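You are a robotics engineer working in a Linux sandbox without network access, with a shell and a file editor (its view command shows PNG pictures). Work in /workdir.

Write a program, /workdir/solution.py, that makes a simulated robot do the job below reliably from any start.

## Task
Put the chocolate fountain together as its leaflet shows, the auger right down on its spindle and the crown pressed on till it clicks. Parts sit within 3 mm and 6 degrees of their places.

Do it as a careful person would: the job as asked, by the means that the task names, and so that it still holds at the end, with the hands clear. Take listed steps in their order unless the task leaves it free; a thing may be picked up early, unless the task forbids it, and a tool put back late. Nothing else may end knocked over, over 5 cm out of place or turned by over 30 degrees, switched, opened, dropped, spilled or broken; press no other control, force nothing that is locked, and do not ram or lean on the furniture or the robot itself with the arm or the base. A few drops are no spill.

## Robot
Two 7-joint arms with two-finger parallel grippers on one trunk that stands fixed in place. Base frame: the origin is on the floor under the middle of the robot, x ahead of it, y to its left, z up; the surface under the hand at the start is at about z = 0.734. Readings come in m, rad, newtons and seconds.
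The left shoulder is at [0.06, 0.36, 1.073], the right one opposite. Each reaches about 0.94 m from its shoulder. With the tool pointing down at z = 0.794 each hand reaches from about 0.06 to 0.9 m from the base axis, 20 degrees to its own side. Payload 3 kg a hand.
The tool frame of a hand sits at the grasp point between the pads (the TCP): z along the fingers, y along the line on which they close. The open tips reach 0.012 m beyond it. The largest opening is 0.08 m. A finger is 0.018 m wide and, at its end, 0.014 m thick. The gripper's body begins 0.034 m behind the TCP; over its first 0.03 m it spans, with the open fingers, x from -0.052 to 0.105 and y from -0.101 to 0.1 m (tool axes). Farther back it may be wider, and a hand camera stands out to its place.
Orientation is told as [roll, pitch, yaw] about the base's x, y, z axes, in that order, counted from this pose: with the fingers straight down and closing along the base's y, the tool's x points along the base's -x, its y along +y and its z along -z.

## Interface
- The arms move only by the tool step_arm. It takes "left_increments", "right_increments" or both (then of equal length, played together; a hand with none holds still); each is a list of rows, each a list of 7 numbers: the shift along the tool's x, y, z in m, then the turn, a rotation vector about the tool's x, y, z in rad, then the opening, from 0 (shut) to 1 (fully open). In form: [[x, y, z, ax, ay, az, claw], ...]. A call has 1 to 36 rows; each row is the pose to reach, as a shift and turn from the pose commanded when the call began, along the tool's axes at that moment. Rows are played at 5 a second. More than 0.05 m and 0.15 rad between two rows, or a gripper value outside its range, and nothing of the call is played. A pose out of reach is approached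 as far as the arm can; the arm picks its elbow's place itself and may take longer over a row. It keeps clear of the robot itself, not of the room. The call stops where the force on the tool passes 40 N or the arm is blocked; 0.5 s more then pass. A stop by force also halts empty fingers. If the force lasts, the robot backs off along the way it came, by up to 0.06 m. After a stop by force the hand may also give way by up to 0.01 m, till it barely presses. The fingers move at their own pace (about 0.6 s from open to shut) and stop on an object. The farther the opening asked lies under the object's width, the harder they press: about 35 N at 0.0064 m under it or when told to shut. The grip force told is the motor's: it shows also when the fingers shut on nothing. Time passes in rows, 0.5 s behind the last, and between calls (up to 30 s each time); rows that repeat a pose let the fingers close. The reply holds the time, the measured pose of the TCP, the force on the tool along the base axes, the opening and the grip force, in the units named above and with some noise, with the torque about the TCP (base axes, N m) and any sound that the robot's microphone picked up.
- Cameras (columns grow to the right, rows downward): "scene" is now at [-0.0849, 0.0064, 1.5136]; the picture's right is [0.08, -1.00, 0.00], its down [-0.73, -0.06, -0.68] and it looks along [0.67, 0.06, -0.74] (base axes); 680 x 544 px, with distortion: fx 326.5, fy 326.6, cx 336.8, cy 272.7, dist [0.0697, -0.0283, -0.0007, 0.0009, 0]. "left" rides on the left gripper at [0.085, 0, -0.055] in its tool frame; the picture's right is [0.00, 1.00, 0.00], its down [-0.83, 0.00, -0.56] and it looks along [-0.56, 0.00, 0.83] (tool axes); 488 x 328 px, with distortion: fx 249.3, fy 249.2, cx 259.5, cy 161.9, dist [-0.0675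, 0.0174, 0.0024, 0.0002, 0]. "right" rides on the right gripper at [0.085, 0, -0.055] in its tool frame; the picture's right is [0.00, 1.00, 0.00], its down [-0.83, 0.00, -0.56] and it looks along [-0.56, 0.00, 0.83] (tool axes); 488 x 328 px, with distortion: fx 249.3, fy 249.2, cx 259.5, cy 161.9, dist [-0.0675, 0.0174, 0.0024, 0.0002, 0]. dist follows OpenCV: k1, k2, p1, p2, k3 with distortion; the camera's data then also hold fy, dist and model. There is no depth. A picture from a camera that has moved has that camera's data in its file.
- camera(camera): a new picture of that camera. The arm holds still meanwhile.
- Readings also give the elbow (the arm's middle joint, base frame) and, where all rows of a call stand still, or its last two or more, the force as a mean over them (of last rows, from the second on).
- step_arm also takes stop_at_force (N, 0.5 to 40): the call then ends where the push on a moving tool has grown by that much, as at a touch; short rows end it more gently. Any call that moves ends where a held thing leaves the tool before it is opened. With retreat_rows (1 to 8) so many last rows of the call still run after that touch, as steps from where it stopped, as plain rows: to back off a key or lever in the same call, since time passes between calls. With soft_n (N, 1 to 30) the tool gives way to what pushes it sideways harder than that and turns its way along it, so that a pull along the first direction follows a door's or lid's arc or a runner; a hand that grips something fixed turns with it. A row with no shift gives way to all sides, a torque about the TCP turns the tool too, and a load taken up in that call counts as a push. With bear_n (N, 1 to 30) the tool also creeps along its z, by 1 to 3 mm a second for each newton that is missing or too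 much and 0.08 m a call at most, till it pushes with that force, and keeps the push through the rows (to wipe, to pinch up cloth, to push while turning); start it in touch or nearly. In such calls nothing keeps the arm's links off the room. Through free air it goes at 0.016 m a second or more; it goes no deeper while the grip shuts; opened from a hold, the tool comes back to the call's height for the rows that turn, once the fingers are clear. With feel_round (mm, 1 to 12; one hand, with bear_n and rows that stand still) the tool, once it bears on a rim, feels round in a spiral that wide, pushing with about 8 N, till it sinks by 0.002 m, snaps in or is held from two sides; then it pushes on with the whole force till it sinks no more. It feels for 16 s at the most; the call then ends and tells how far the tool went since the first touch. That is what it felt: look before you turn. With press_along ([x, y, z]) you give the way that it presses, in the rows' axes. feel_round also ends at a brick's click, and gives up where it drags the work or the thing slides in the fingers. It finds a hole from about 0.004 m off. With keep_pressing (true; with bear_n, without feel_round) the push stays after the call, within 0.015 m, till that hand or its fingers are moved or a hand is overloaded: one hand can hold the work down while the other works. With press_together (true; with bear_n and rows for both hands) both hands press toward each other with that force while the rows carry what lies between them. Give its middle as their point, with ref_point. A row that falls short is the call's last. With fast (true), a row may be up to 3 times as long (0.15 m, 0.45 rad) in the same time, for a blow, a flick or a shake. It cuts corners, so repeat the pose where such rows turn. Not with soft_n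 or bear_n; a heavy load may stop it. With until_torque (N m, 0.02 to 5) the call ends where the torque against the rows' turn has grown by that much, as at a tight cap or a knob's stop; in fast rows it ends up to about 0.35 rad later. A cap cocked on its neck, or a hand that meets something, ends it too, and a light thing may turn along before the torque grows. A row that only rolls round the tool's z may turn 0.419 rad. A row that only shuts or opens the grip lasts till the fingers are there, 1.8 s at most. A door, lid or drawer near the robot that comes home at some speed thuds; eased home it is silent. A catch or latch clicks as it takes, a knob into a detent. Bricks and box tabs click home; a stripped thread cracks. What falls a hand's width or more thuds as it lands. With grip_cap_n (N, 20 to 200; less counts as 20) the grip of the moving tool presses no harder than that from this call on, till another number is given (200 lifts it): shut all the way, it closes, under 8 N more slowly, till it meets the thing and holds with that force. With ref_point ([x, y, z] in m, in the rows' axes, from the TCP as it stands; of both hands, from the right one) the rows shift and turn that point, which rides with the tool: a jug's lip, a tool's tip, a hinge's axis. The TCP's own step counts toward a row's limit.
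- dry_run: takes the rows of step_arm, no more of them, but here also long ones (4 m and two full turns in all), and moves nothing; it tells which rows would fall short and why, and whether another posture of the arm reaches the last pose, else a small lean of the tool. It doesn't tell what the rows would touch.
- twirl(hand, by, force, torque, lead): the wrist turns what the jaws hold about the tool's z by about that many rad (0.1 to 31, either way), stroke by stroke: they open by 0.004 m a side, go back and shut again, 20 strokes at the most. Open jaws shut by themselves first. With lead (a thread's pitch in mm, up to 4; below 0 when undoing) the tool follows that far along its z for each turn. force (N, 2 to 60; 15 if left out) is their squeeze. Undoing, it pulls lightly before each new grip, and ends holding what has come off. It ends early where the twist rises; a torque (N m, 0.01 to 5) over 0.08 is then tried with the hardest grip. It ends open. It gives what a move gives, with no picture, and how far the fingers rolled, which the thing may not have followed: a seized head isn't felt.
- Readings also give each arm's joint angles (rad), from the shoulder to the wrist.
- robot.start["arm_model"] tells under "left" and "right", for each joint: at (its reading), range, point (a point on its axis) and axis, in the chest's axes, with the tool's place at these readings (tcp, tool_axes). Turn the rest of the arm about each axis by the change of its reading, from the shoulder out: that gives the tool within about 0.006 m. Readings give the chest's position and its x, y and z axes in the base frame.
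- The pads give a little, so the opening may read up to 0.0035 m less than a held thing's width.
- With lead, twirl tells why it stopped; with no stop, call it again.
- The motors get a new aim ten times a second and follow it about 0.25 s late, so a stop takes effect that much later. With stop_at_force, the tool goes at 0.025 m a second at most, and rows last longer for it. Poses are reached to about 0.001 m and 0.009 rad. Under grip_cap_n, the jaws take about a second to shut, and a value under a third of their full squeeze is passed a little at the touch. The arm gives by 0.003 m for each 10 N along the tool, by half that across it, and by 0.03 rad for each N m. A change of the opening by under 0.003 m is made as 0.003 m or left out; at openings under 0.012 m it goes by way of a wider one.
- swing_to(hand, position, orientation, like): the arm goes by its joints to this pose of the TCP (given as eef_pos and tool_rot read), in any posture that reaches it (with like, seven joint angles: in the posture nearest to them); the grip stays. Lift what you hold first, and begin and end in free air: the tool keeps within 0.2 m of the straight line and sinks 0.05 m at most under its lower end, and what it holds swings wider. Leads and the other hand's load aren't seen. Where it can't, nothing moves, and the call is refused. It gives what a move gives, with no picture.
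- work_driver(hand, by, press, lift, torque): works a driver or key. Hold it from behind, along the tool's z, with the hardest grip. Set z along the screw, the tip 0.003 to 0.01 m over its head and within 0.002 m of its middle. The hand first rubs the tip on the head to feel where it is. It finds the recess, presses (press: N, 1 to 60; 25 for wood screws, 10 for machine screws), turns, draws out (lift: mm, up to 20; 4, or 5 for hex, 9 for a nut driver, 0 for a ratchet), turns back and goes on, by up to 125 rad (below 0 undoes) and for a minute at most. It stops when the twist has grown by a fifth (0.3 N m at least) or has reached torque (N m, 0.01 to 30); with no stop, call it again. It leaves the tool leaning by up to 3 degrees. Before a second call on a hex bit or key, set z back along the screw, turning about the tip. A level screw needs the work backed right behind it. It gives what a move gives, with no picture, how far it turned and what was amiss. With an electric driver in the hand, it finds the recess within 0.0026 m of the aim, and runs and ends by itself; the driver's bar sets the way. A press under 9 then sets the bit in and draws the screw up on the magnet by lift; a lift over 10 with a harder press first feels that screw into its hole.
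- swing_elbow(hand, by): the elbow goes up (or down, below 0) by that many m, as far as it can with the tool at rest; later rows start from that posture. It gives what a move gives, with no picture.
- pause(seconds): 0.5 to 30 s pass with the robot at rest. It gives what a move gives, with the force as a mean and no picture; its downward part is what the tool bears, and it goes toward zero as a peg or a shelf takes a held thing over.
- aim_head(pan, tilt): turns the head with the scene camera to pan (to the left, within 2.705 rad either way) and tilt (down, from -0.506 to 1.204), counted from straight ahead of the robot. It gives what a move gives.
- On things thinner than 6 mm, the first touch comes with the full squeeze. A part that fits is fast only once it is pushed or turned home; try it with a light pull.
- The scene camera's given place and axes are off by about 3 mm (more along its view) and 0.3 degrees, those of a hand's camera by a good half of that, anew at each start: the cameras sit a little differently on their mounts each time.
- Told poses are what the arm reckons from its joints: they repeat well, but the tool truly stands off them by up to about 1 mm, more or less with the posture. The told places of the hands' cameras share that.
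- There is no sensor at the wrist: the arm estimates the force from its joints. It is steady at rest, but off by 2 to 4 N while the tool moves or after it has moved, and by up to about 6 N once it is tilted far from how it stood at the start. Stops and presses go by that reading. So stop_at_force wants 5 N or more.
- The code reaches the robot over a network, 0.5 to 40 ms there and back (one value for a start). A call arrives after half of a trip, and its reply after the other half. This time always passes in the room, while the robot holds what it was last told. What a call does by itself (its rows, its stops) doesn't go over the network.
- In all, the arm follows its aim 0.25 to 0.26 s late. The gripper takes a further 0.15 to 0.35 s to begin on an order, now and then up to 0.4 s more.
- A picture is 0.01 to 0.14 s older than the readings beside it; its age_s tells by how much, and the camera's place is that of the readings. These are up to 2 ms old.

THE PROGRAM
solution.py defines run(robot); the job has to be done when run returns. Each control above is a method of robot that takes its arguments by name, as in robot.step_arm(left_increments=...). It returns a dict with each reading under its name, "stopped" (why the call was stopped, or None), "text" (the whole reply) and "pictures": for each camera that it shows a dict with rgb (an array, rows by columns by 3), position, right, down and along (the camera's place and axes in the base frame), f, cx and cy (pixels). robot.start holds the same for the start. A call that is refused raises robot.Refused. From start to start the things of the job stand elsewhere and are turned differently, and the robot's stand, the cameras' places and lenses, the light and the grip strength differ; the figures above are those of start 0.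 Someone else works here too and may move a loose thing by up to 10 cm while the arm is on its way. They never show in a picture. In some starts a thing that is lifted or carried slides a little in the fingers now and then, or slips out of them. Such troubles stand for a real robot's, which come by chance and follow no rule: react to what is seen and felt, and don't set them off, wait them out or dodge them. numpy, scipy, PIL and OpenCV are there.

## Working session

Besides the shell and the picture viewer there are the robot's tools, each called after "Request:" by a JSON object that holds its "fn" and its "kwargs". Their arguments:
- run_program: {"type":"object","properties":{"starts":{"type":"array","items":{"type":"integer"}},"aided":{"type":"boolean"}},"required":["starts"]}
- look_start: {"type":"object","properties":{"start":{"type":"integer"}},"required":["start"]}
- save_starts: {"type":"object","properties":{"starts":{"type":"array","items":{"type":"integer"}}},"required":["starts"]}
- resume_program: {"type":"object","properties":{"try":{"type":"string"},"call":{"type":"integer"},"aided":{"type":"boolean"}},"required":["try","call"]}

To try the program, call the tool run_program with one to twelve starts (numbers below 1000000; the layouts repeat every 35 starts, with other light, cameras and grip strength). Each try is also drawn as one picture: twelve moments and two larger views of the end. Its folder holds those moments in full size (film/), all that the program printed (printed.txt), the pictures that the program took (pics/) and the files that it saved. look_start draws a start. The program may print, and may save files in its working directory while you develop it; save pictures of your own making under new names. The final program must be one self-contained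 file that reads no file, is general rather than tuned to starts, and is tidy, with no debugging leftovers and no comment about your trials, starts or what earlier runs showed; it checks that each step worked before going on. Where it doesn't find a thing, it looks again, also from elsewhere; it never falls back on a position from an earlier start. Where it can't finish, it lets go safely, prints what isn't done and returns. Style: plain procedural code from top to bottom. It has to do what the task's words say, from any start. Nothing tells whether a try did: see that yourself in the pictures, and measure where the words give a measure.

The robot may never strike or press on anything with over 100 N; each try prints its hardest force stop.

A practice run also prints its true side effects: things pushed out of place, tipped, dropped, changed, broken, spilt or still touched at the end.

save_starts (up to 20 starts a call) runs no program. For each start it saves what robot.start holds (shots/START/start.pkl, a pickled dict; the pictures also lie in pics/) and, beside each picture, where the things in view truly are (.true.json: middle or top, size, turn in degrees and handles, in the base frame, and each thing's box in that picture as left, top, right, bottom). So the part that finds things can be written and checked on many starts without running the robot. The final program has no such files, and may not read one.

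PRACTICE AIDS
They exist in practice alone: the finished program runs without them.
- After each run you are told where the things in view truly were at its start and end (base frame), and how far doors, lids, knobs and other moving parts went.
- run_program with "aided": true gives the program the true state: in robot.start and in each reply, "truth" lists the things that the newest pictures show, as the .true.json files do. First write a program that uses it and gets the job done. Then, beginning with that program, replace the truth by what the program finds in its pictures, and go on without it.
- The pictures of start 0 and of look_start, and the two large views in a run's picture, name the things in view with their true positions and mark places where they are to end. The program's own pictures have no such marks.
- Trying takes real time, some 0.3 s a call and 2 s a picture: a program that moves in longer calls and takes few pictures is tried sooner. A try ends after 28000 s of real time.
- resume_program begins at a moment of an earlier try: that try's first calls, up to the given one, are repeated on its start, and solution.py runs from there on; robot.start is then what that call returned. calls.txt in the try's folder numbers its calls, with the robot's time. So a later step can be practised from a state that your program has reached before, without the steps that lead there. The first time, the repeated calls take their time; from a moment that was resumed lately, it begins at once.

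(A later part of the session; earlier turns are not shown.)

```bash
cd /workdir && ls && ls src dev && wc -l src/*.py && cat src/a_head.py src/b_move.py
```

```text
__pycache__
dev
pics
runs
shots
solution.py
src
src_v1
src_v2
start0
summ.py
dev:
an.py
cases.py
cfg.py
dr.sh
drop.py
e1.py
e2.py
e3.py
e4.py
ed.py
geo.py
h1.py
lib0.py
load.py
m1.py
m2.py
m3.py
m4.py
m5.py
mk.sh
mkworlds.py
mm.py
mont.py
p1.py
p2.py
p3.py
peek.py
q1.py
q2.py
q3.py
q4.py
q5.py
q6.py
q7.py
res.py
s1.py
s2.py
s3.py
s4.py
show.py
stub.py
stub2.py
tip.py
tplan.py
trace.py
v1.py
v2.py
v3.py
v4.py
v5.py
v6.py
v7.py
w1.py
w2.py
w3.py
w4.py
w5.py
w6.py
w7.py
worlds.pkl
worlds2.pkl
wrap.py
x1.py
x2.py
x3.py
x4.py
x5.py
x6.py
x7.py

src:
a_head.py
b_move.py
c_see.py
d_look.py
e_task.py
  197 src/a_head.py
  521 src/b_move.py
  329 src/c_see.py
  174 src/d_look.py
  370 src/e_task.py
 1591 total
"""Puts the chocolate fountain together: column, auger, large tier, small tier, crown.

Every part is a body of revolution. Its pose is a pair (foot, axis): the middle of its
underside and the unit vector up its axis, in the base frame. Poses come from matching the
parts' outlines to the edges in the pictures. The dict `w` holds all that is known so far.
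"""
import cv2
import numpy as np
from scipy.spatial import ConvexHull
from scipy.spatial.transform import Rotation

MM = 0.001
UP = np.array([0.0, 0.0, 1.0])
HANDS = ("left", "right")
ORDER = ("column", "auger", "large tier", "small tier", "crown")
TALL = ("column", "auger")
TIERS = ("large tier", "small tier")

# Each thing's profile (radius, height; mm), with how clearly the rim at that corner shows.
PROFILES = {
    "base": [(61.7, 0, 1), (63, 8, 0), (59, 50, 0), (56, 62, 0), (86, 96, 1), (84, 98.2, 1),
             (56, 66, 1.5), (27, 66, 0.5), (26.5, 78, 0), (23.8, 79, 1), (23, 66, 0),
             (4.5, 66, 0.5), (4.5, 75.5, 0.5), (0, 75.5, 0)],
    "stand": [(32, 0, 1), (32, 7.6, 1), (18, 8, 0), (18, 45, 0.5), (12.8, 45, 0.5),
              (12.8, 8, 0), (0, 8, 0)],
    "column": [(22, 0, 1), (22, 55, 1), (19, 55, 1), (19, 100, 1), (16, 100, 1), (16, 139, 0),
               (15.3, 140, 1), (13.2, 140, 3), (13.2, 0, 1), (22, 0, 0)],
    "auger": [(0, 0, 0), (11.5, 0, 2), (11.5, 20, 0), (11.9, 22, 0), (11.7, 115, 0), (4, 115, 0),
              (4, 145, 0), (7, 146, 1), (7, 168.5, 0), (6.3, 169.8, 1), (0, 170, 0)],
    "large tier": [(61.6, 0, 1), (56, 8, 0), (48, 14, 0), (37, 19, 0), (23.6, 23.5, 0),
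                   (23.6, 38, 1), (19.6, 38, 1), (19.6, 22.7, 1), (60, 0, 0)],
    "small tier": [(45.5, 0, 1), (42, 6, 0), (36, 12, 0), (29, 16, 0), (20.6, 19.5, 0),
                   (20.6, 34, 1), (16.6, 34, 1), (16.6, 18.7, 1), (44, 0, 0)],
    "crown": [(20.1, 0, 1), (20.1, 12.5, 0), (28.1, 20.8, 1), (26, 22, 1), (13.6, 12.1, 1.5),
              (16, 12, 0), (16, 2.5, 0), (17.2, 0, 0.7), (20.1, 0, 0)],
    "column's neck": [(16, 125, 0), (15.8, 139.3, 1), (13.2, 140, 0.3), (13.2, 125, 0)],
}

# Upright cylinders (radius, bottom, top; mm) that enclose each thing.
BULK = {
    "base": [(68, 0, 70), (87, 70, 99)],
    "stand": [(32, 0, 9), (18, 0, 45)],
    "column": [(22, 0, 55), (19, 55, 100), (16, 100, 140)],
    "auger": [(12, 0, 125), (7, 125, 170)],
    "large tier": [(62, 0, 10), (50, 10, 18), (38, 18, 22), (24, 22, 38)],
    "small tier": [(46, 0, 10), (36, 10, 17), (21, 17, 34)],
    "crown": [(28, 0, 22)],
}

# How each part goes on. seat: height (mm) of its foot over the table when it is home; entry,
# hover, over: the same where it meets the narrow fit, is lined up, and is brought in; leans:
# the hand's leans (degrees), best first. With the camera on top it can go down beside the tower.
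FITS = {
    "column": dict(seat=66, entry=79, hover=92, over=122, leans=(0, -15, 15, -28)),
    "auger": dict(seat=66, entry=206, hover=218, over=230, leans=(0, -15, 15, -28)),
    "large tier": dict(seat=99, entry=144, hover=222, over=256, leans=(-50,)),
    "small tier": dict(seat=148, entry=188, hover=226, over=256, leans=(-45, -50, -38)),
    "crown": dict(seat=194, entry=206, hover=244, over=256, leans=(0, -15, 15, -28)),
}

# Where a part can be held: height and width (mm), the way that leaning pads have to shift so
# that their corners clear a dome or cone, and how far off the axis they are (mm). A part is
# put on with the first of its grips.
GRIPS = {
    "column": [(118, 32, 0, 0), (42, 44, 0, 0), (70, 38, 0, 0), (88, 38, 0, 0), (12, 44, 0, 0),
               (130, 32, 0, 0)],
    "auger": [(156, 14, 0, 0), (70, 22, 0, 0), (40, 22, 0, 0), (100, 22, 0, 0), (12, 22, 0, 0)],
    "large tier": [(32.5, 47, 1, 0)],
    "small tier": [(28.5, 41, 1, 0)],
    "crown": [(21, 56, 0, 0), (5, 40, -1, 0)],
}

# A tier that lies upside down is pinched at its sloping rim, which tips it by RIM_SLOPE. Set
# on its edge at TOPPLING_TILT, it comes down the right way up.
RIM_GRIPS = {"large tier": [(0, 5, 0, 56), (0, 5, 0, -56)],
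             "small tier": [(0, 5, 0, 40), (0, 5, 0, -40)]}
RIM_LEANS = (125, 135, -140)
RIM_SLOPE, TOPPLING_TILT = np.radians([38, 56])

STAND_FLOOR = 8 * MM
BOWL_FLOOR = (56 * MM, 66 * MM)

# The tilts at which a fallen part rests on the table, and the most that the hand can lean
# from the part's axis when it holds it (degrees).
FALLEN_TILTS = {"column": (90, 180), "auger": (90,), "large tier": (137, 180),
                "small tier": (128, 180), "crown": (69, 180)}
MOST_LEAN = {"column": 90, "auger": 90, "large tier": 85, "small tier": 85, "crown": 160}

# How far the hand can lean either way when it is low over the table (degrees).
LOW_LEANS = (-52, 36)

# The leans with which a lying tall part can be held anywhere along it, best first.
ACROSS_LEANS = [side * lean for lean in (90, 75, 105, 60, 120, 45, 135) for side in (-1, 1)]

# The leans with which a part is pushed or drawn over the table.
SHIFT_LEANS = (5, 20, 35, -20, -35, -50)

# Where a part is tried next when it catches on a rim (mm; across and along the jaws).
NUDGES = [(0, 0), (-1.2, 0), (1.2, 0), (0, 1.2), (0, -1.2), (-2.4, 0), (2.4, 0)]

# The hand in its tool frame (mm): boxes (x0, x1, half width, z0, z1) for palm, housing,
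# the block on its back and the camera's stalk, and the corners (x, z) of the camera.
HAND_BOXES = [(-18, 18, 103, -95, -34), (-32, 32, 45, -105, -70), (-53, -30, 18, -79, -41),
              (25, 80, 8, -95, -68)]
CAMERA_CORNERS = [(72, -60), (93, -46), (109, -68), (90, -83)]
# A finger: corners (x, y, z) of its black pad's outline, and its pieces' corners (y, z),
# with y counted outward from the gripping face.
PAD_EDGES = [(9, 0.5, 9.54), (9, 9.6, 9.54), (9, 9.6, -4.53), (-9.53, 9.1, -5), (-9.53, 0.5, -5)]
FINGER_PIECES = [[(-1, 10), (15, 10), (15, -6), (-1, -6)],
                 [(8, -5), (16, -3), (29, -22), (29, -36), (14, -36)],
                 [(-6, -27), (29, -27), (29, -40), (-6, -40)]]
CAMERA_PLACE = np.array([0.085, 0.0, -0.055])
CLEAR_SIGHT = np.array([-0.41, 0.0, 0.912])
ZOOM = 2
PAD = 4 * MM
FULL_GAP = 0.08
POINTING_DOWN = np.diag([-1.0, 1.0, -1.0])
REST_JOINTS = np.array([0.0, 0.1, 0.0, 2.0, 0.0, 1.0, 0.0])
PARK = {"left": np.array([0.33, 0.50, 1.15]), "right": np.array([0.33, -0.41, 1.15])}
TABLE_GUESS = 0.73
TRAVEL_HEIGHT = 0.35
CARRY_GAP = 0.025
LOWEST_GRIP = 0.019
PUSH, PUSH_GAP = 0.06, 0.026
WORK_AREA = np.array([0.65, 0.05, 0.0])
ATTEMPTS = 12

# The least match of an outline that is worth another look, that will do when nothing better
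# shows, that counts as seeing the thing from afar and from close by, and that leaves no doubt.
SEEN_FAINTLY, SEEN_AGAIN, SEEN_FAR, SEEN_CLOSE, SEEN_SURELY = 0.18, 0.22, 0.26, 0.31, 0.38

# The leaflet's card: width, length of its slope, lean from the vertical, depth of its prop.
CARD_WIDTH, CARD_SLOPE, CARD_LEAN, CARD_DEPTH = 0.42, 0.303, np.radians(30), 0.193


# ---------------------------------------------------------------- geometry

def unit(v):
    return v / np.maximum(np.linalg.norm(v, axis=-1, keepdims=True), 1e-12)


def turn(vector):
    return Rotation.from_rotvec(vector).as_matrix()


def tilt_of(axis):
    return np.arccos(np.clip(axis[2], -1, 1))


def axis_frame(axis):
    """A rotation whose z is the axis and whose y is level."""
    return Rotation.from_euler("yz", [tilt_of(axis), np.arctan2(axis[1], axis[0])]).as_matrix()


def tool_frame(yaw, lean):
    """The tool pointing down, leaned about the line on which it closes, then yawed."""
    return Rotation.from_euler("yz", np.stack([-lean, yaw], -1)).as_matrix() @ POINTING_DOWN


def yaws_and_leans(leans):
    """Every pairing of the leans (degrees) with yaws all round, as two arrays in rad."""
    return np.radians(np.meshgrid(np.arange(0, 360, 15), leans)).reshape(2, -1)


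def righting(axis):
    """The shortest rotation that stands the axis upright."""
    return turn(unit(np.cross(axis, UP)) * tilt_of(axis))


def is_upright(pose):
    return pose[1][2] > 0.995


def all_axes(tilts, spacing):
    """Unit vectors at these tilts, about `spacing` degrees apart all round."""
    angles = [(tilt, yaw) for tilt in tilts for yaw in np.linspace(
        0, 360, int(360 * np.sin(np.radians(tilt)) / spacing) + 1, endpoint=False)]
    return Rotation.from_euler("yz", angles, degrees=True).apply(UP)


def half_height(name):
    return BULK[name][-1][2] * MM / 2


def along_polygon(corners, spacing):
    corners = np.array(corners, float)
    sides = zip(corners, np.roll(corners, -1, 0))
    return np.vstack([np.linspace(a, b, int(np.linalg.norm(b - a) / spacing) + 1, endpoint=False)
                      for a, b in sides])


def surface_points(name, axis):
    """Points on a part's surface, counted from its foot."""
    r, z = along_polygon(np.array(PROFILES[name])[:, :2], 15).T[..., None]
    angles = np.linspace(0, 2 * np.pi, 16, endpoint=False)
    points = np.dstack([r * np.cos(angles), r * np.sin(angles), z + 0 * angles])
    return points.reshape(-1, 3) @ axis_frame(axis).T * MM


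# ---------------------------------------------------------------- moving the arms

def other_hand(hand):
    return "right" if hand == "left" else "left"


def note(w, reply):
    w["reading"] = reply
    w["heard"] += str(reply.get("heard", ""))
    if "left the tool" in str(reply["stopped"]):
        w["held gap"] = np.inf
    return reply


def tool_pose(w, hand):
    reading = w["reading"]
    rotation = Rotation.from_euler("xyz", reading[hand + "_tool_rot"]).as_matrix()
    return np.array(reading[hand + "_eef_pos"]), rotation @ POINTING_DOWN


def is_at(w, hand, position, frame):
    here, now = tool_pose(w, hand)
    return np.linalg.norm(here - position) < 6 * MM and np.linalg.norm(now - frame) < 0.06


def play(robot, w, hand, shifts, spins=None, **options):
    """Plays rows of shifts and turns given in base axes. False if the call was stopped."""
    frame = tool_pose(w, hand)[1]
    spins = np.zeros_like(shifts) if spins is None else spins
    rows = np.column_stack([shifts @ frame, spins @ frame, [w["opening"][hand]] * len(shifts)])
    reply = robot.step_arm(**{hand + "_increments": rows.tolist()}, **options)
    return not note(w, reply)["stopped"]


def follow(robot, w, hand, shifts, spins, step=0.03):
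    """Goes through waypoints given from the present pose, starting and ending gently."""
    here, now = tool_pose(w, hand)
    way = np.vstack([np.zeros(6), np.hstack([shifts, spins])])
    legs = np.linalg.norm(np.diff(way, axis=0).reshape(-1, 2, 3), axis=2) / [step, 0.09]
    marks = np.concatenate([[0], np.cumsum(legs.max(1) + 1e-6)])
    count = int(min(np.ceil(marks[-1]) + 1, 36))
    pace = np.minimum(np.minimum(np.arange(count), np.arange(count)[::-1]) + 1, 2.5)
    rows = np.column_stack([np.interp(np.cumsum(pace) / pace.sum() * marks[-1], marks, column)
                            for column in way.T])
    done = play(robot, w, hand, rows[:, :3], rows[:, 3:])
    return done and is_at(w, hand, here + shifts[-1], turn(spins[-1]) @ now)


def move_to(robot, w, hand, position, frame=None, step=0.03):
    """A straight move. True if the tool got there."""
    here, now = tool_pose(w, hand)
    spin = np.zeros(3) if frame is None else Rotation.from_matrix(frame @ now.T).as_rotvec()
    return follow(robot, w, hand, (position - here)[None], spin[None], step)


def feel_along(robot, w, hand, shift, step=2 * MM, force=6):
    """A slow straight move that ends at a touch. True if nothing was touched."""
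    count = int(np.clip(np.ceil(np.linalg.norm(shift) / step), 1, 36))
    return play(robot, w, hand, np.linspace(shift / count, shift, count), stop_at_force=force)


def set_gap(robot, w, hand, gap):
    w["opening"][hand] = float(min(gap / FULL_GAP, 1.0))
    play(robot, w, hand, np.zeros((1, 3)))


def swing(robot, w, hand, position, frame, joints):
    """Takes an empty hand through free air to a pose, in the posture given, by short legs."""
    here, start = tool_pose(w, hand)[0], np.array(w["reading"][hand + "_joint angles"])
    shares = np.linspace(0, 1, int(np.abs(joints - start).max() / 1.3) + 2)[1:]
    postures = start + np.outer(shares, joints - start)
    _, _, places, frames = arm_frames(w, hand, postures)
    places[:, 2] = np.maximum(places[:, 2], min(here[2], position[2]) + 0.03)
    places[-1], frames[-1] = position, frame
    angles = Rotation.from_matrix(frames @ POINTING_DOWN).as_euler("xyz")
    legs = zip(places.tolist(), frames, angles.tolist(), postures.tolist())
    for place, leg_frame, orientation, posture in legs:
        try:
            note(w, robot.swing_to(hand=hand, position=place, orientation=orientation,
                                   like=posture))
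        except robot.Refused:
            move_to(robot, w, hand, np.array(place), leg_frame)
        if w["reading"]["stopped"]:
            return False
    return is_at(w, hand, position, frame)


def at_height(position, z):
    return np.array([position[0], position[1], z])


def rise(robot, w, hand):
    """Lifts the hand straight up over everything on the table. True if it is up there."""
    here, height = tool_pose(w, hand)[0], w["table"] + TRAVEL_HEIGHT
    if here[2] < height - 0.01:
        move_to(robot, w, hand, at_height(here, height))
    return tool_pose(w, hand)[0][2] > height - 0.03


def park(robot, w, hand):
    if np.linalg.norm(tool_pose(w, hand)[0] - PARK[hand]) < 0.02:
        return True
    joints = solve_arm(w, hand, PARK[hand][None], POINTING_DOWN[None])[0][0]
    return rise(robot, w, hand) and swing(robot, w, hand, PARK[hand], POINTING_DOWN, joints)


# ---------------------------------------------------------------- choosing how to take a part

def arm_frames(w, hand, joints):
    """Points and axes of the joints, and the tool's pose, for many postures at once."""
    model = w["arms"][hand]
    rotation = np.tile(np.eye(3), (len(joints), 1, 1))
    offset = np.tile(w["chest"], (len(joints), 1))
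    points, axes = [], []
    for j in range(7):
        points.append(rotation @ model["point"][j] + offset)
        axes.append(unit(rotation @ model["axis"][j]))
        swivel = turn(axes[j] * (joints[:, j:j + 1] - model["at"][j]))
        rotation = swivel @ rotation
        offset = np.einsum("nij,nj->ni", swivel, offset - points[j]) + points[j]
< truncated lines 415-515 >
... (points[:, 3] - wrist), 1))[:, None]
    balls = [tcp - back * frames[:, :, 2] for back in (0.14, 0.18, 0.22)]
    balls += [wrist + along * forearm + side * hinge for along, side in
              ((0, 0), (0, 0.07), (0, -0.07), (0.08, 0.05), (0.08, -0.05), (0.17, 0), (0.26, 0))]
    skin = tcp[:, None] + hand_points(gap, 20) @ np.swapaxes(frames, 1, 2)
    body = np.concatenate([np.stack(balls, 1), skin], 1)
    size = np.where(np.arange(body.shape[1]) < len(balls), 0.065, 0.0)
    nearest = distance_to_leaflet(w, body) - 8 * MM
    for name, pose in w["things"].items():
        if name not in ignore:
            nearest = np.minimum(nearest, distance_to(name, pose, body))
    nearest = (nearest - size).min(1)
    over_table = (body[..., 2] - size).min(1) - w["table"]
    cost = (np.maximum(0, 0.025 - nearest) / 0.02) ** 2
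    return np.where((nearest > 3 * MM) & (over_table > 2.5 * MM), cost, np.inf)


def grip_height(grip, lean):
    """Height of the pads' middle on the part."""
    corner = 9 * (np.abs(np.cos(lean)) + np.abs(np.sin(lean)) - 1)
    return (grip[0] + grip[2] * corner) * MM


def open_gap(grip):
    return min(FULL_GAP, (grip[1] + 26) * MM)


def rate_descents(w, hand, low, frames, top, gap, ignore):
    """Costs of going straight down from height `top` to the poses, and the upper postures."""
    joints, cost = solve_arm(w, hand, low, frames)
    fine = np.flatnonzero(np.isfinite(cost))
    if len(fine):
        cost[fine] += crowding(w, hand, joints[fine], gap, ignore)
        for share in (0.1, 0.25, 0.5, 1.0):
            higher = low[fine] + np.outer(share * (top - low[fine, 2]), UP)
            joints[fine], awkward = solve_arm(w, hand, higher, frames[fine], joints[fine], 12)
            crowded = crowding(w, hand, joints[fine], gap, ignore)
            cost[fine] = np.maximum(cost[fine], awkward + crowded)
    for posture in w["failed postures"]:
        cost += 2 * (np.abs(joints - posture).max(1) < 0.6)
    return joints, cost


def carry_is_possible(w, hand, joints, start, start_frames, end, end_frames):
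    """Whether the arm can follow each straight move from start to end."""
    spin = Rotation.from_matrix(end_frames @ np.swapaxes(start_frames, 1, 2)).as_rotvec()
    fine = np.ones(len(joints), bool)
    for share in np.linspace(0.1, 1, 10):
        joints, cost = solve_arm(w, hand, start + share * (end - start),
                                 turn(share * spin) @ start_frames, joints, 8)
        fine &= np.isfinite(cost)
    return fine


def grip_pose(w, pose, grip, yaw, lean):
    """The tool's pose on a part, with yaw and lean counted as if the part stood upright."""
    foot, axis = pose
    frame = axis_frame(axis) @ tool_frame(yaw, lean)
    position = foot + np.multiply.outer(grip_height(grip, lean), axis)
    position += frame @ [0, grip[3] * MM, -PAD]
    position[..., 2] += np.clip(w["table"] + LOWEST_GRIP - position[..., 2], 0, 8 * MM)
    return position, frame


def as_gripped(grip, foot, axis):
    """What becomes of a part's pose in the tool frame when the pads shut on it."""
    axis, jaws = unit(axis * [1, 0, 1]), np.array([0, 1, 0])
    cos, sin = np.cos(np.sign(grip[3]) * RIM_SLOPE), np.sign(grip[3]) * np.sin(RIM_SLOPE)
    return foot * [1, 0, 1] + grip[3] * MM * (sin * axis - cos * jaws), cos * axis + sin * jaws


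def on_tower(w, foot):
    return np.linalg.norm((foot - w["things"]["base"][0])[:2]) < 0.012


def in_the_way_anyhow(w, name, foot):
    """What the hand is meant to come close to when it holds the part at this place."""
    return [name] + [part for part in ORDER if part in w["things"]
                     and on_tower(w, foot) and on_tower(w, w["things"][part][0])]


def ways_to_topple(w, name, spot, grip, yaws, leans):
    """Tool poses that set a tier, pinched at its rim, on its edge beside the spot."""
    foot, axis = as_gripped(grip, PAD * UP, UP @ tool_frame(yaws, leans))
    level = unit(np.cross(axis, UP))
    tilted = Rotation.from_euler("yz", [(TOPPLING_TILT, yaw) for yaw in yaws]).as_matrix()
    frames = tilted @ np.stack([np.cross(level, axis), level, axis], 1)
    downhill, radius = tilted[:, :, 0], BULK[name][0][0] * MM
    places = spot + radius * (unit(downhill * [1, 1, 0]) - downhill)
    places -= np.einsum("nij,nj->ni", frames, foot)
    places[:, 2] = np.maximum(places[:, 2], lowest_reach(w, frames))
    return places, frames


def ways_to_put(w, name, goal, grip, yaws, leans):
    """Tool poses that set the part down as near to the goal as the hand can lean over the
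    table, and the tilts that the part is left with."""
    if name in TALL:
        return *grip_pose(w, goal, grip, yaws, leans), 0 * leans
    if grip[3]:
        return *ways_to_topple(w, name, goal[0], grip, yaws, leans), 0 * leans
    possible = np.clip(leans, *np.radians(LOW_LEANS))
    frames, tilts = tool_frame(yaws, possible), np.abs(leans - possible)
    r, z = np.array(PROFILES[name])[:, :2].T[..., None] * MM
    heights = (r * np.sin(tilts) + (grip_height(grip, leans) - z) * np.cos(tilts)).max(0)
    return goal[0] + np.outer(heights, UP) - PAD * frames[:, :, 2], frames, tilts


def plan_grip(w, name, goal, grip, leans):
    """The best hand, lean and yaws to take the part and bring it to the pose `goal`."""
    pose, gap = w["things"][name], open_gap(grip)
    yaws, leans = yaws_and_leans(leans)
    takes, take_frames = grip_pose(w, pose, grip, yaws, leans)
    puts, frames, tilts = ways_to_put(w, name, goal, grip, yaws, leans)
    unwanted = 2.5 * np.abs(np.abs(leans) - abs(leans[0])) + 5 * tilts
    unwanted[(tilts > 0) & (tilts > min(tilt_of(pose[1]) - 0.5, 1.8))] = np.inf
    travel = w["table"] + TRAVEL_HEIGHT
    top = max(travel, w["table"] + (FITS[name]["over"] + grip[0] + 10) * MM)
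    best = None
    for hand in HANDS:
        take_joints, take_cost = rate_descents(w, hand, takes, take_frames, travel, gap,
                                               in_the_way_anyhow(w, name, pose[0]))
        if np.isinf(take_cost + unwanted).all():
            continue
        put_joints, put_cost = rate_descents(w, hand, puts, frames, top, gap,
                                             in_the_way_anyhow(w, name, goal[0]))
        cost = (take_cost + unwanted)[:, None] + put_cost
        cost += 0.1 * np.abs(take_joints[:, None] - put_joints).sum(2)
        cost[leans[:, None] != leans] = np.inf
        i, j = np.unravel_index(np.argsort(cost, axis=None)[:40], cost.shape)
        fine = np.isfinite(cost[i, j]) & carry_is_possible(
            w, hand, take_joints[i], takes[i] * [1, 1, 0] + travel * UP, take_frames[i],
            puts[j] * [1, 1, 0] + top * UP, frames[j])
        i, j = i[np.argmax(fine)], j[np.argmax(fine)]
        if fine.any() and (best is None or cost[i, j] < best["cost"]):
            best = dict(cost=cost[i, j], hand=hand, joints=take_joints[i], put=frames[j],
                        hold=(grip, yaws[i], leans[i]),
                        place=at_height(puts[j] + PAD * frames[j][:, 2], w["table"]))
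    return best


def seat_of(w, name):
    return w["things"]["base"][0] + FITS[name]["seat"] * MM * UP


def plan_fitting(w, name):
    """A plan to put the part on the fountain, if it stands upright where a hand can take it."""
    if not is_upright(w["things"][name]):
        return None
    return plan_grip(w, name, (seat_of(w, name), UP), GRIPS[name][0], FITS[name]["leans"])


def imagined(w, poses):
    return dict(w, things={**w["things"], **poses})


def when_due(w, name):
    """The scene as it will be when the parts before this one are on."""
    return imagined(w, {part: (seat_of(w, part), UP) for part in ORDER[:ORDER.index(name)]})


def room_round(w, name, points):
    """How far the points are from everything but the named thing."""
    return np.min([distance_to(other, pose, points) for other, pose in w["things"].items()
                   if other != name] + [distance_to_leaflet(w, points)], 0)


def clearance(w, name, pose):
    return room_round(w, name, pose[0] + surface_points(name, pose[1])).min()


def free_spots(w, name):
    """A few spots for the part; first those that are roomy, near, and far from the table's edge."""
    spots = w["table spots"]
    borders = ConvexHull(spots[:, :2], qhull_options="QJ").equations
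    inside = -(spots[:, :2] @ borders[:, :2].T + borders[:, 2]).max(1)
    room = np.minimum(room_round(w, name, spots), room_round(w, name, spots + 0.08 * UP))
    reach = np.min([np.linalg.norm(spots - shoulder(w, hand), axis=1) for hand in HANDS], 0)
    merit = np.minimum(room, 0.11) - 0.6 * np.maximum(reach - 0.8, 0) - 0.03 * reach
    merit += 0.7 * np.minimum(inside, 0.07)
    merit[room < (BULK[name][0][0] + 12) * MM] = -np.inf
    chosen = []
    while len(chosen) < 6 and np.isfinite(merit.max()):
        chosen.append(at_height(spots[merit.argmax()], w["table"]))
        merit[np.linalg.norm(spots - chosen[-1], axis=1) < 0.08] = -np.inf
    return chosen


def can_take(w, name, grip, leans):
    """Whether either hand can get its fingers round the part at this grip."""
    pose, top, gap = w["things"][name], w["table"] + TRAVEL_HEIGHT, open_gap(grip)
    takes, frames = grip_pose(w, pose, grip, *yaws_and_leans(leans))
    ignore = in_the_way_anyhow(w, name, pose[0])
    return any(np.isfinite(rate_descents(w, hand, takes, frames, top, gap, ignore)[1]).any()
               for hand in HANDS)


def plan_standing_up(w, name):
    """A plan to stand the part on a free spot from which it can be put on when it is due."""
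    leans = sorted((lean for lean in range(-160, 161, 10) if abs(lean) <= MOST_LEAN[name]), key=abs)
    grips = GRIPS[name][:1] if name in TALL else GRIPS[name]
    if name in TIERS and w["things"][name][1][2] < -0.9:
        grips, leans = RIM_GRIPS[name], RIM_LEANS
    grips = [grip for grip in grips if can_take(w, name, grip, leans)]
    for spot in free_spots(w, name):
        for grip in grips:
            plan = plan_grip(w, name, (spot, UP), grip, leans)
            if plan and plan_fitting(imagined(when_due(w, name), {name: (spot, UP)}), name):
                return plan
    return None


def plan_laying_free(w, name):
    """A plan to lay a fallen tall part, held anywhere, where its top can be got at."""
    grips = [grip for grip in GRIPS[name][1:] + GRIPS[name][:1]
             if can_take(w, name, grip, ACROSS_LEANS)]
    half = half_height(name)
    goals = [(spot - half * axis + BULK[name][0][0] * MM * UP, axis)
             for spot in free_spots(w, name) for axis in all_axes([90], 35)]
    goals = [goal for goal in goals if clearance(w, name, goal) > 0.012]
    goals.sort(key=lambda goal: -min(room_round(w, name, goal[0] + 2 * half * goal[1]), 0.1))
    for goal in goals[:30]:
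        plan = next(filter(None, (plan_grip(w, name, goal, grip, ACROSS_LEANS)
                                  for grip in grips[:2])), None)
        if plan and plan_standing_up(imagined(w, {name: goal}), name):
            return plan
    return None


def room_after(w, name, shifts):
    """The room round the part after each of these shifts (-inf: blocked, or off the table)."""
    foot, axis = w["things"][name]
    skins = foot + surface_points(name, axis) + shifts.reshape(-1, 1, 3)
    aside = np.linalg.norm((w["table spots"] - skins.mean(1)[:, None])[..., :2], axis=2).min(1)
    room = np.minimum(room_round(w, name, skins + 0.06 * UP), 0.11).mean(1)
    return np.where((aside < 0.03) & (room_round(w, name, skins).min(1) > -3 * MM), room, -np.inf)


def ways_to_shift(w, name, frames):
    """Level paths of the tool that shift a part on the table, with the gap and the part's shift.

    Shut fingers push it on their way there; open ones shut on the crown and draw it back.
    """
    foot, axis = w["things"][name]
    middle, skin = foot + half_height(name) * axis, foot + surface_points(name, axis)
    low, ways = w["table"] + LOWEST_GRIP + MM, []
    if middle[2] > w["table"] + 0.04 or axis[2] < -0.9 and name != "crown":
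        return ways
    for face in unit(np.outer([1, -1], axis * [1, 1, 0])) if name in TALL else all_axes([90], 45):
        start = at_height(middle + (((skin - middle) @ face).min() - PUSH_GAP) * face, low)
        for way in turn(np.outer([0, 0.7, -0.7] if name in TALL else [0], UP)) @ face:
            ways.append((start, start + (PUSH + PUSH_GAP / 2) * way, 0, PUSH * way))
    if name == "crown":
        ends = at_height(middle, max(middle[2], low - PAD)) - 2 * PAD * frames[:, :, 2]
        for back in np.multiply.outer([-PUSH, -PUSH / 2], unit(frames[:, :, 2] * [1, 1, 0])):
            ways.append((ends + back, ends, FULL_GAP, back))
    return ways


def plan_shift(w, name):
    """The best hand, tool pose and path to shift a part that no hand can take where it lies."""
    frames = tool_frame(*yaws_and_leans(SHIFT_LEANS))
    each, top = np.ones((len(frames), 1)), w["table"] + TRAVEL_HEIGHT
    best = None
    for start, end, gap, shift in ways_to_shift(w, name, frames):
        starts, ends, room = each * start, each * end, room_after(w, name, shift)
        for hand in HANDS if np.isfinite(room).any() else ():
            joints, cost = rate_descents(w, hand, starts, frames, top, gap, [])
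            cost -= 200 * room
            for places in ((starts + ends) / 2, ends):
                postures, awkward = solve_arm(w, hand, places, frames)
                cost += (awkward + crowding(w, hand, postures, gap, [name])) / 2
            k = cost.argmin()
            if np.isfinite(cost[k]) and (best is None or cost[k] < best["cost"]):
                best = dict(cost=cost[k], hand=hand, joints=joints[k], frame=frames[k], gap=gap,
                            ends=(starts[k], ends[k]))
    return best


def carry(robot, w, hand, name, goal, frame):
    """Carries the part till the tool is at `goal`, no higher than what is in the way needs."""
    (here, now), held = tool_pose(w, hand), w["held"]
    shares = np.linspace(0, 1, 25)[:, None]
    spins = shares * Rotation.from_matrix(frame @ now.T).as_rotvec()
    frames = turn(spins) @ now
    line = here + shares * (goal - here)
    skin = (held[0] + surface_points(name, held[1])) @ np.swapaxes(frames, 1, 2)
    last = line[-1].copy()
    line[:, 2] = np.maximum(here[2], w["table"] + CARRY_GAP - skin[..., 2].min(1))
    joints = solve_arm(w, hand, line, frames)[0]
    for _ in range(40):
        joints, awkward = solve_arm(w, hand, line, frames, joints, 6)
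        blocked = np.isinf(awkward) | (crowding(w, hand, joints, w["open gap"], [name]) > 0.4)
        blocked |= room_round(w, name, line[:, None] + skin).min(1) < 18 * MM
        line[blocked & (line[:, 2] < max(last[2], w["table"] + TRAVEL_HEIGHT)), 2] += 8 * MM
    line[:, 2] = np.maximum.accumulate(np.concatenate([line[:, 2], [0, 0]]))[2:]
    start_and_end = [0, *range(len(line)), -1]
    line = np.vstack([here, line, last])
    return follow(robot, w, hand, line - here, spins[start_and_end], 0.02)
```

```bash
cd /workdir && cat src/e_task.py
```

```text
# ---------------------------------------------------------------- handling a part

def holds(w, hand):
    return abs(w["reading"][hand + "_finger_gap"] - w["held gap"]) < 4.5 * MM


def held_pose(w, hand):
    position, frame = tool_pose(w, hand)
    return position + frame @ w["held"][0], frame @ w["held"][1]


def held_height(w, hand):
    """The height of the held part's foot over the table, in mm."""
    return (held_pose(w, hand)[0][2] - w["table"]) / MM


def jaw_axes(w, hand):
    """Rows: the level directions across and along the line on which the jaws close, and up."""
    along = unit(tool_pose(w, hand)[1][:, 1] * [1, 1, 0])
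    return np.array([np.cross(along, UP), along, UP])


def correct_table(w, name):
    """Takes the table's height from a part that stands on it and was seen from close by."""
    change = w["things"][name][0][2] - w["table"]
    if name != "auger" and is_upright(w["things"][name]) and abs(change) < 5 * MM:
        w["table"] += change
        for other, pose in w["things"].items():
            w["things"][other] = (pose[0] + change * UP * (other != name), pose[1])


def come_over(robot, w, plan, place, frame):
    """Brings the plan's hand high over a place, in the plan's posture."""
    hand, high = plan["hand"], at_height(place, w["table"] + TRAVEL_HEIGHT)
    return make_room_for(robot, w, hand) and swing(robot, w, hand, high, frame, plan["joints"])


def reach_for(robot, w, name, plan):
    """Brings the open fingers round the part, checking on the way that it is still there.

    A standing auger keeps the height that it was found at: its flight shows no level rims.
    """
    hand, half, things = plan["hand"], half_height(name), w["things"]
    place, frame = grip_pose(w, things[name], *plan["hold"])
    free = come_over(robot, w, plan, place, frame) and move_to(robot, w, hand, place + 0.06 * UP)
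    views, lying = [], abs(things[name][1][2]) < 0.95
    tilt, loose = [4 * lying] * 3, np.array([1, 1, lying or name != "auger"])
    for shift, enough in ((7, 7, 5), SEEN_CLOSE), (3, SEEN_AGAIN if lying else SEEN_CLOSE):
        if free:
            views.append(look(robot, w, hand))
            pose, match = fit(views[-1:], name, things[name], things, loose * shift, tilt, half)
            if lying and len(views) == 1:
                pose, match = best_of([(pose, match), fit_fallen(views, name, pose, things, 0.5)])
            if match < enough:
                return False
            things[name] = fit(views, name, pose, things, loose * 2, tilt, half)[0]
            place, frame = grip_pose(w, things[name], *plan["hold"])
            above = at_height(place, tool_pose(w, hand)[0][2])
            w["opening"][hand] = w["open gap"] / FULL_GAP
            move_to(robot, w, hand, above, frame if lying else None)
            free = feel_along(robot, w, hand, place - tool_pose(w, hand)[0], 5 * MM, 8)
    if not free:
        w["failed postures"].append(plan["joints"])
    return free


def take(robot, w, name, plan):
    """Grips the part as planned and notes how it sits in the hand. True if it is held."""
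    hand, (grip, _, lean) = plan["hand"], plan["hold"]
    w["open gap"] = open_gap(grip)
    if not reach_for(robot, w, name, plan):
        return False
    correct_table(w, name)
    (position, frame), (foot, axis) = tool_pose(w, hand), w["things"][name]
    w["held"] = as_gripped(grip, (foot - position) @ frame, axis @ frame)
    w["held at"], w["held gap"] = grip_height(grip, lean), grip[1] * MM
    set_gap(robot, w, hand, 0)
    return holds(w, hand)


def let_go(robot, w, hand, name):
    """Opens the fingers and draws them up from the part; from a pinched rim, first back."""
    if w["opening"][hand] == 0:
        w["things"][name] = held_pose(w, hand)
        set_gap(robot, w, hand, w["open gap"])
        if w["held gap"] < 8 * MM:
            ahead = unit(tool_pose(w, hand)[1][:, 2] * [1, 1, 0])
            feel_along(robot, w, hand, -0.07 * ahead, 4 * MM, 10)
    move_to(robot, w, hand, tool_pose(w, hand)[0] + 0.05 * UP, step=0.015)
    set_gap(robot, w, hand, FULL_GAP)


def look_at_held(robot, w, hand, name):
    """Measures how the part sits in the fingers, where it may have slid. Gives the view."""
    view = look(robot, w, hand)
    before, pivot, axes = held_pose(w, hand), w["held at"], jaw_axes(w, hand)
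    pose, best = fit([view], name, before, w["things"], (1.5, 1, 0), (0.5, 1, 0), pivot, axes)
    for shift, tilt, enough in (((6, 1, 16), 8, 1), ((12, 1, 30), 35, SEEN_CLOSE)):
        if best < enough:
            slid, match = fit([view], name, before, w["things"], shift, (0.5, tilt, 0), pivot,
                              axes, 640)
            if match > best + 0.04:
                pose, best = slid, match
    position, frame = view["tool"]
    w["held"] = ((pose[0] - position) @ frame, pose[1] @ frame)
    w["things"][name] = pose
    return view


def sits_well(w, hand):
    """Whether the part is held about upright and about where it was gripped."""
    slid = w["held"][0] + w["held at"] * w["held"][1] - PAD * UP
    upright = held_pose(w, hand)[1][2] > np.cos(np.radians(12))
    return holds(w, hand) and upright and np.linalg.norm(slid) < 17 * MM


def hold_at(robot, w, hand, foot):
    """Moves the held part's foot to a place nearby, and rights the part if it leans."""
    frame, axis = tool_pose(w, hand)[1], held_pose(w, hand)[1]
    if axis[2] < np.cos(np.radians(1.5)):
        frame = righting(axis) @ frame
    return move_to(robot, w, hand, foot - frame @ w["held"][0], frame, 0.01)


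def lift_to(robot, w, hand, height):
    """Raises the held part straight up till its foot is at least this high (mm)."""
    here, missing = tool_pose(w, hand)[0], (height - held_height(w, hand)) * MM
    return missing < 2 * MM or move_to(robot, w, hand, here + missing * UP, step=0.016)


def lower_to(robot, w, hand, height, step):
    """Lowers the held part till its foot is at this height (mm). False if it met something."""
    drop = (held_height(w, hand) - height) * MM
    return drop < 0.5 * MM or feel_along(robot, w, hand, -drop * UP, step * MM)


def set_down(robot, w, hand, name, place, frame):
    """Sets the held part down at a place; a tall part is righted when it is nearly there."""
    def resting():
        skin = frame @ w["held"][0] + surface_points(name, frame @ w["held"][1])
        height = max(place[2] - skin[:, 2].min(), lowest_reach(w, frame))
        return at_height(place - PAD * frame[:, 2], height)

    hover = 0.045 if name == "auger" else 0.012
    if not carry(robot, w, hand, name, resting() + (hover + 0.015) * UP, frame):
        place = at_height(place, w["table"])
    elif name in TALL and held_pose(w, hand)[1][2] > 0.7:
        for _ in range(2):
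            if holds(w, hand):
                look_at_held(robot, w, hand, name)
                hold_at(robot, w, hand, place + hover * UP)
    for short, step in ((6 * MM, 5 * MM), (-2 * MM, 2 * MM)):
        here, frame = tool_pose(w, hand)
        drop = max(here[2] - resting()[2] - short, MM)
        if not (holds(w, hand) and feel_along(robot, w, hand, -drop * UP, step)):
            return


def set_aside(robot, w, name):
    """Moves a part that has fallen over or is hard to get at. False if no hand can take it."""
    plan = plan_standing_up(w, name)
    if plan is None and name in TALL and abs(w["things"][name][1][2]) < 0.9:
        plan = plan_laying_free(w, name)
    if plan:
        if take(robot, w, name, plan):
            set_down(robot, w, plan["hand"], name, plan["place"], plan["put"])
        let_go(robot, w, plan["hand"], name)
    return plan is not None


def shift_free(robot, w, name):
    """Pushes or draws a part a little way over the table. False if there is no way to."""
    plan = plan_shift(w, name)
    if plan:
        hand, (start, end) = plan["hand"], plan["ends"]
        if come_over(robot, w, plan, start, plan["frame"]):
            set_gap(robot, w, hand, plan["gap"])
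            if (move_to(robot, w, hand, start + 0.05 * UP)
                    and feel_along(robot, w, hand, -0.05 * UP, 4 * MM, 8)):
                if feel_along(robot, w, hand, end - start, 3 * MM, 10):
                    set_gap(robot, w, hand, 0)
                move_to(robot, w, hand, start, step=0.01)
                set_gap(robot, w, hand, plan["gap"])
            rise(robot, w, hand)
            set_gap(robot, w, hand, FULL_GAP)
    return plan is not None


def clear_the_way(robot, w, name):
    """Sets aside a later part that stands close to this one. False if there is none."""
    foot, axis = w["things"][name]
    skin = foot + surface_points(name, axis)
    for other in ORDER[ORDER.index(name) + 1:]:
        if other in w["things"] and distance_to(other, w["things"][other], skin).min() < 0.04:
            if set_aside(robot, w, other):
                locate(robot, w, other)
                return True
    return False


def bring_within_reach(robot, w, name):
    """Sets a part aside early if the tower would later bar the way to it."""
    for _ in range(3):
        if name not in w["things"] or plan_fitting(when_due(w, name), name):
            return
        if not (set_aside(robot, w, name) and locate(robot, w, name)):
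            return


# ---------------------------------------------------------------- putting a part on

def see_tower(w, view, name):
    """Measures what the held part goes on to in the same view. False if it isn't there.

    A tier leaves only the column's neck in sight; the crown hides that, but not the small tier.
    """
    things, target = w["things"], goes_on(name)
    mark = "small tier" if name == "crown" else target
    others = {other: pose for other, pose in things.items() if other != mark}
    shape = "column's neck" if name in TIERS else mark
    pose, match = fit([view], shape, things[mark], others, (4, 4, 0))
    if match > SEEN_FAINTLY:
        things[target] = (at_height(pose[0], things[target][0][2]), UP)
    return match > SEEN_FAINTLY


def line_up(robot, w, hand, name, nudge):
    """Holds the part upright and just over its place, by sight. True if it is there."""
    look_at_held(robot, w, hand, name)
    hover = FITS[name]["hover"]
    place = at_height(w["things"][goes_on(name)][0], w["table"] + hover * MM)
    if not (sits_well(w, hand) and lift_to(robot, w, hand, hover)
            and hold_at(robot, w, hand, place)):
        return False
    w["things"][name] = held_pose(w, hand)
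    view = look(robot, w, hand) if name == "auger" else look_at_held(robot, w, hand, name)
    if not see_tower(w, view, name):
        return False
    shift = (w["things"][goes_on(name)][0] - held_pose(w, hand)[0]) * [1, 1, 0]
    shift += np.multiply(nudge, MM) @ jaw_axes(w, hand)[:2]
    return move_to(robot, w, hand, tool_pose(w, hand)[0] + shift) and holds(w, hand)


def slide_on(robot, w, hand, name):
    """Lowers the part, slowly where it meets a rim and its seat. True if it got past the rim."""
    entry, seat = FITS[name]["entry"], FITS[name]["seat"]
    last_stretch = seat + (13 if name == "auger" else 5)
    for height, step in ((entry + 4, 5), (entry - 5, 2), (last_stretch, 5), (seat - 2, 2)):
        if not lower_to(robot, w, hand, height, step):
            break
    if name == "column" and holds(w, hand):
        look_at_held(robot, w, hand, name)
    return holds(w, hand) and held_height(w, hand) < last_stretch + 1


def turn_till_it_drops(robot, w, hand):
    """Turns the auger by a sixth of a turn and back, bearing lightly, till it is on its spindle."""
    position, frame = tool_pose(w, hand)
    frames = turn(np.outer(np.arange(-4, 5) * 0.3, UP)) @ frame
    awkward = solve_arm(w, hand, position + PAD * (frame - frames)[:, :, 2], frames,
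                        np.tile(w["reading"][hand + "_joint angles"], (9, 1)))[1]
    first = np.argmin([awkward[k:k + 5].sum() + 0.01 * abs(k - 2) for k in range(5)])
    for way in [-1] * (4 - first) + [1] * 4 + [-1] * 4:
        if held_height(w, hand) < FITS["auger"]["seat"] + 2 or not holds(w, hand):
            break
        spins = np.outer(np.arange(1, 9) / 8 * 0.3 * way, UP)
        play(robot, w, hand, 0 * spins, spins, bear_n=4, ref_point=[0, 0, PAD],
             press_along=(-UP @ tool_pose(w, hand)[1]).tolist())


def put_on(robot, w, name, plan):
    """Brings the held part to its seat; where that fails, back to where it was taken."""
    hand, frame, over = plan["hand"], plan["put"], FITS[name]["over"]
    origin = w["things"][name][0], tool_pose(w, hand)[1]
    inward = shoulder(w, hand) - w["things"]["base"][0]
    beside = np.copysign(0.035, inward @ frame[:, 1]) * frame[:, 1] * (name == "auger")
    lifted = name not in TALL or lift_to(robot, w, hand, over)
    for nudge in NUDGES:
        place = w["things"]["base"][0] + over * MM * UP + beside - frame @ w["held"][0]
        if not (lifted and carry(robot, w, hand, name, place, frame)
                and line_up(robot, w, hand, name, nudge)):
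            break
        if slide_on(robot, w, hand, name):
            if name == "auger":
                turn_till_it_drops(robot, w, hand)
            return True
        lifted = holds(w, hand) and lift_to(robot, w, hand, over)
        frame = tool_pose(w, hand)[1]
    if holds(w, hand):
        w["failed postures"].append(np.array(w["reading"][hand + "_joint angles"]))
        set_down(robot, w, hand, name, *origin)
    return False


def is_on(w, name):
    foot = w["things"][name][0]
    return on_tower(w, foot) and abs(foot[2] - seat_of(w, name)[2]) < 4 * MM


def seen_on(robot, w, hand, name):
    """Whether the hand that has just let go sees the part down on its seat."""
    view = look(robot, w, hand)
    w["things"][name], match = fit_on_tower(w, [view], name)
    return match > SEEN_SURELY and is_on(w, name)


def assemble(robot, w, name):
    """Gets a part on to the fountain, finding it anew whenever something goes amiss."""
    w["failed postures"], stuck = [], 0
    if name not in w["things"] and not locate(robot, w, name):
        return False
    for _ in range(ATTEMPTS):
        plan = plan_fitting(w, name)
        if plan:
            placed = take(robot, w, name, plan) and put_on(robot, w, name, plan)
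            let_go(robot, w, plan["hand"], name)
            if placed and seen_on(robot, w, plan["hand"], name):
                return True
        elif not (set_aside(robot, w, name) or shift_free(robot, w, name)
                  or clear_the_way(robot, w, name)):
            stuck += 1
        if stuck == 3 or not locate(robot, w, name):
            return False
        if is_on(w, name):
            return True
    return False


def press_crown(robot, w):
    """Presses on the crown's rim with both fingertips. True once it has clicked."""
    plan = plan_fitting(w, "crown")
    if "snap" in w["heard"] or plan is None:
        return "snap" in w["heard"]
    hand, frame = plan["hand"], grip_pose(w, w["things"]["crown"], *plan["hold"])[1]
    place = w["things"]["crown"][0] + 27 * MM * UP - 12 * MM * frame[:, 2]
    if come_over(robot, w, plan, place, frame):
        set_gap(robot, w, hand, 44 * MM)
        for force in (28, 38):
            if "snap" not in w["heard"] and move_to(robot, w, hand, place, step=0.015):
                feel_along(robot, w, hand, -24 * MM * UP, 1 * MM, force)
        let_go(robot, w, hand, "crown")
    return "snap" in w["heard"]


def run(robot):
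    start = robot.start
    w = {"reading": start, "heard": "", "opening": dict.fromkeys(HANDS, 1.0),
         "arms": start["arm_model"], "chest": np.array(start["chest position"]),
         "pad views": {hand: [] for hand in HANDS}, "mount": dict.fromkeys(HANDS, np.zeros(3)),
         "table": TABLE_GUESS, "things": {}, "leaflet": None, "failed postures": [], "done": [],
         "held": None, "held at": 0.0, "held gap": np.inf, "open gap": FULL_GAP}
    if survey(robot, w):
        for name in ORDER[1:]:
            bring_within_reach(robot, w, name)
        for name in ORDER:
            if not assemble(robot, w, name):
                break
            w["done"].append(name)
    missing = [name for name in ORDER if name not in w["done"]]
    clicked = not missing and press_crown(robot, w)
    for hand in HANDS:
        park(robot, w, hand)
    if missing:
        print("Not done: these parts are not on the fountain:", ", ".join(missing))
    elif not clicked:
        print("Not done: the crown has not clicked home.")
    else:
        print("The fountain is put together.")
```

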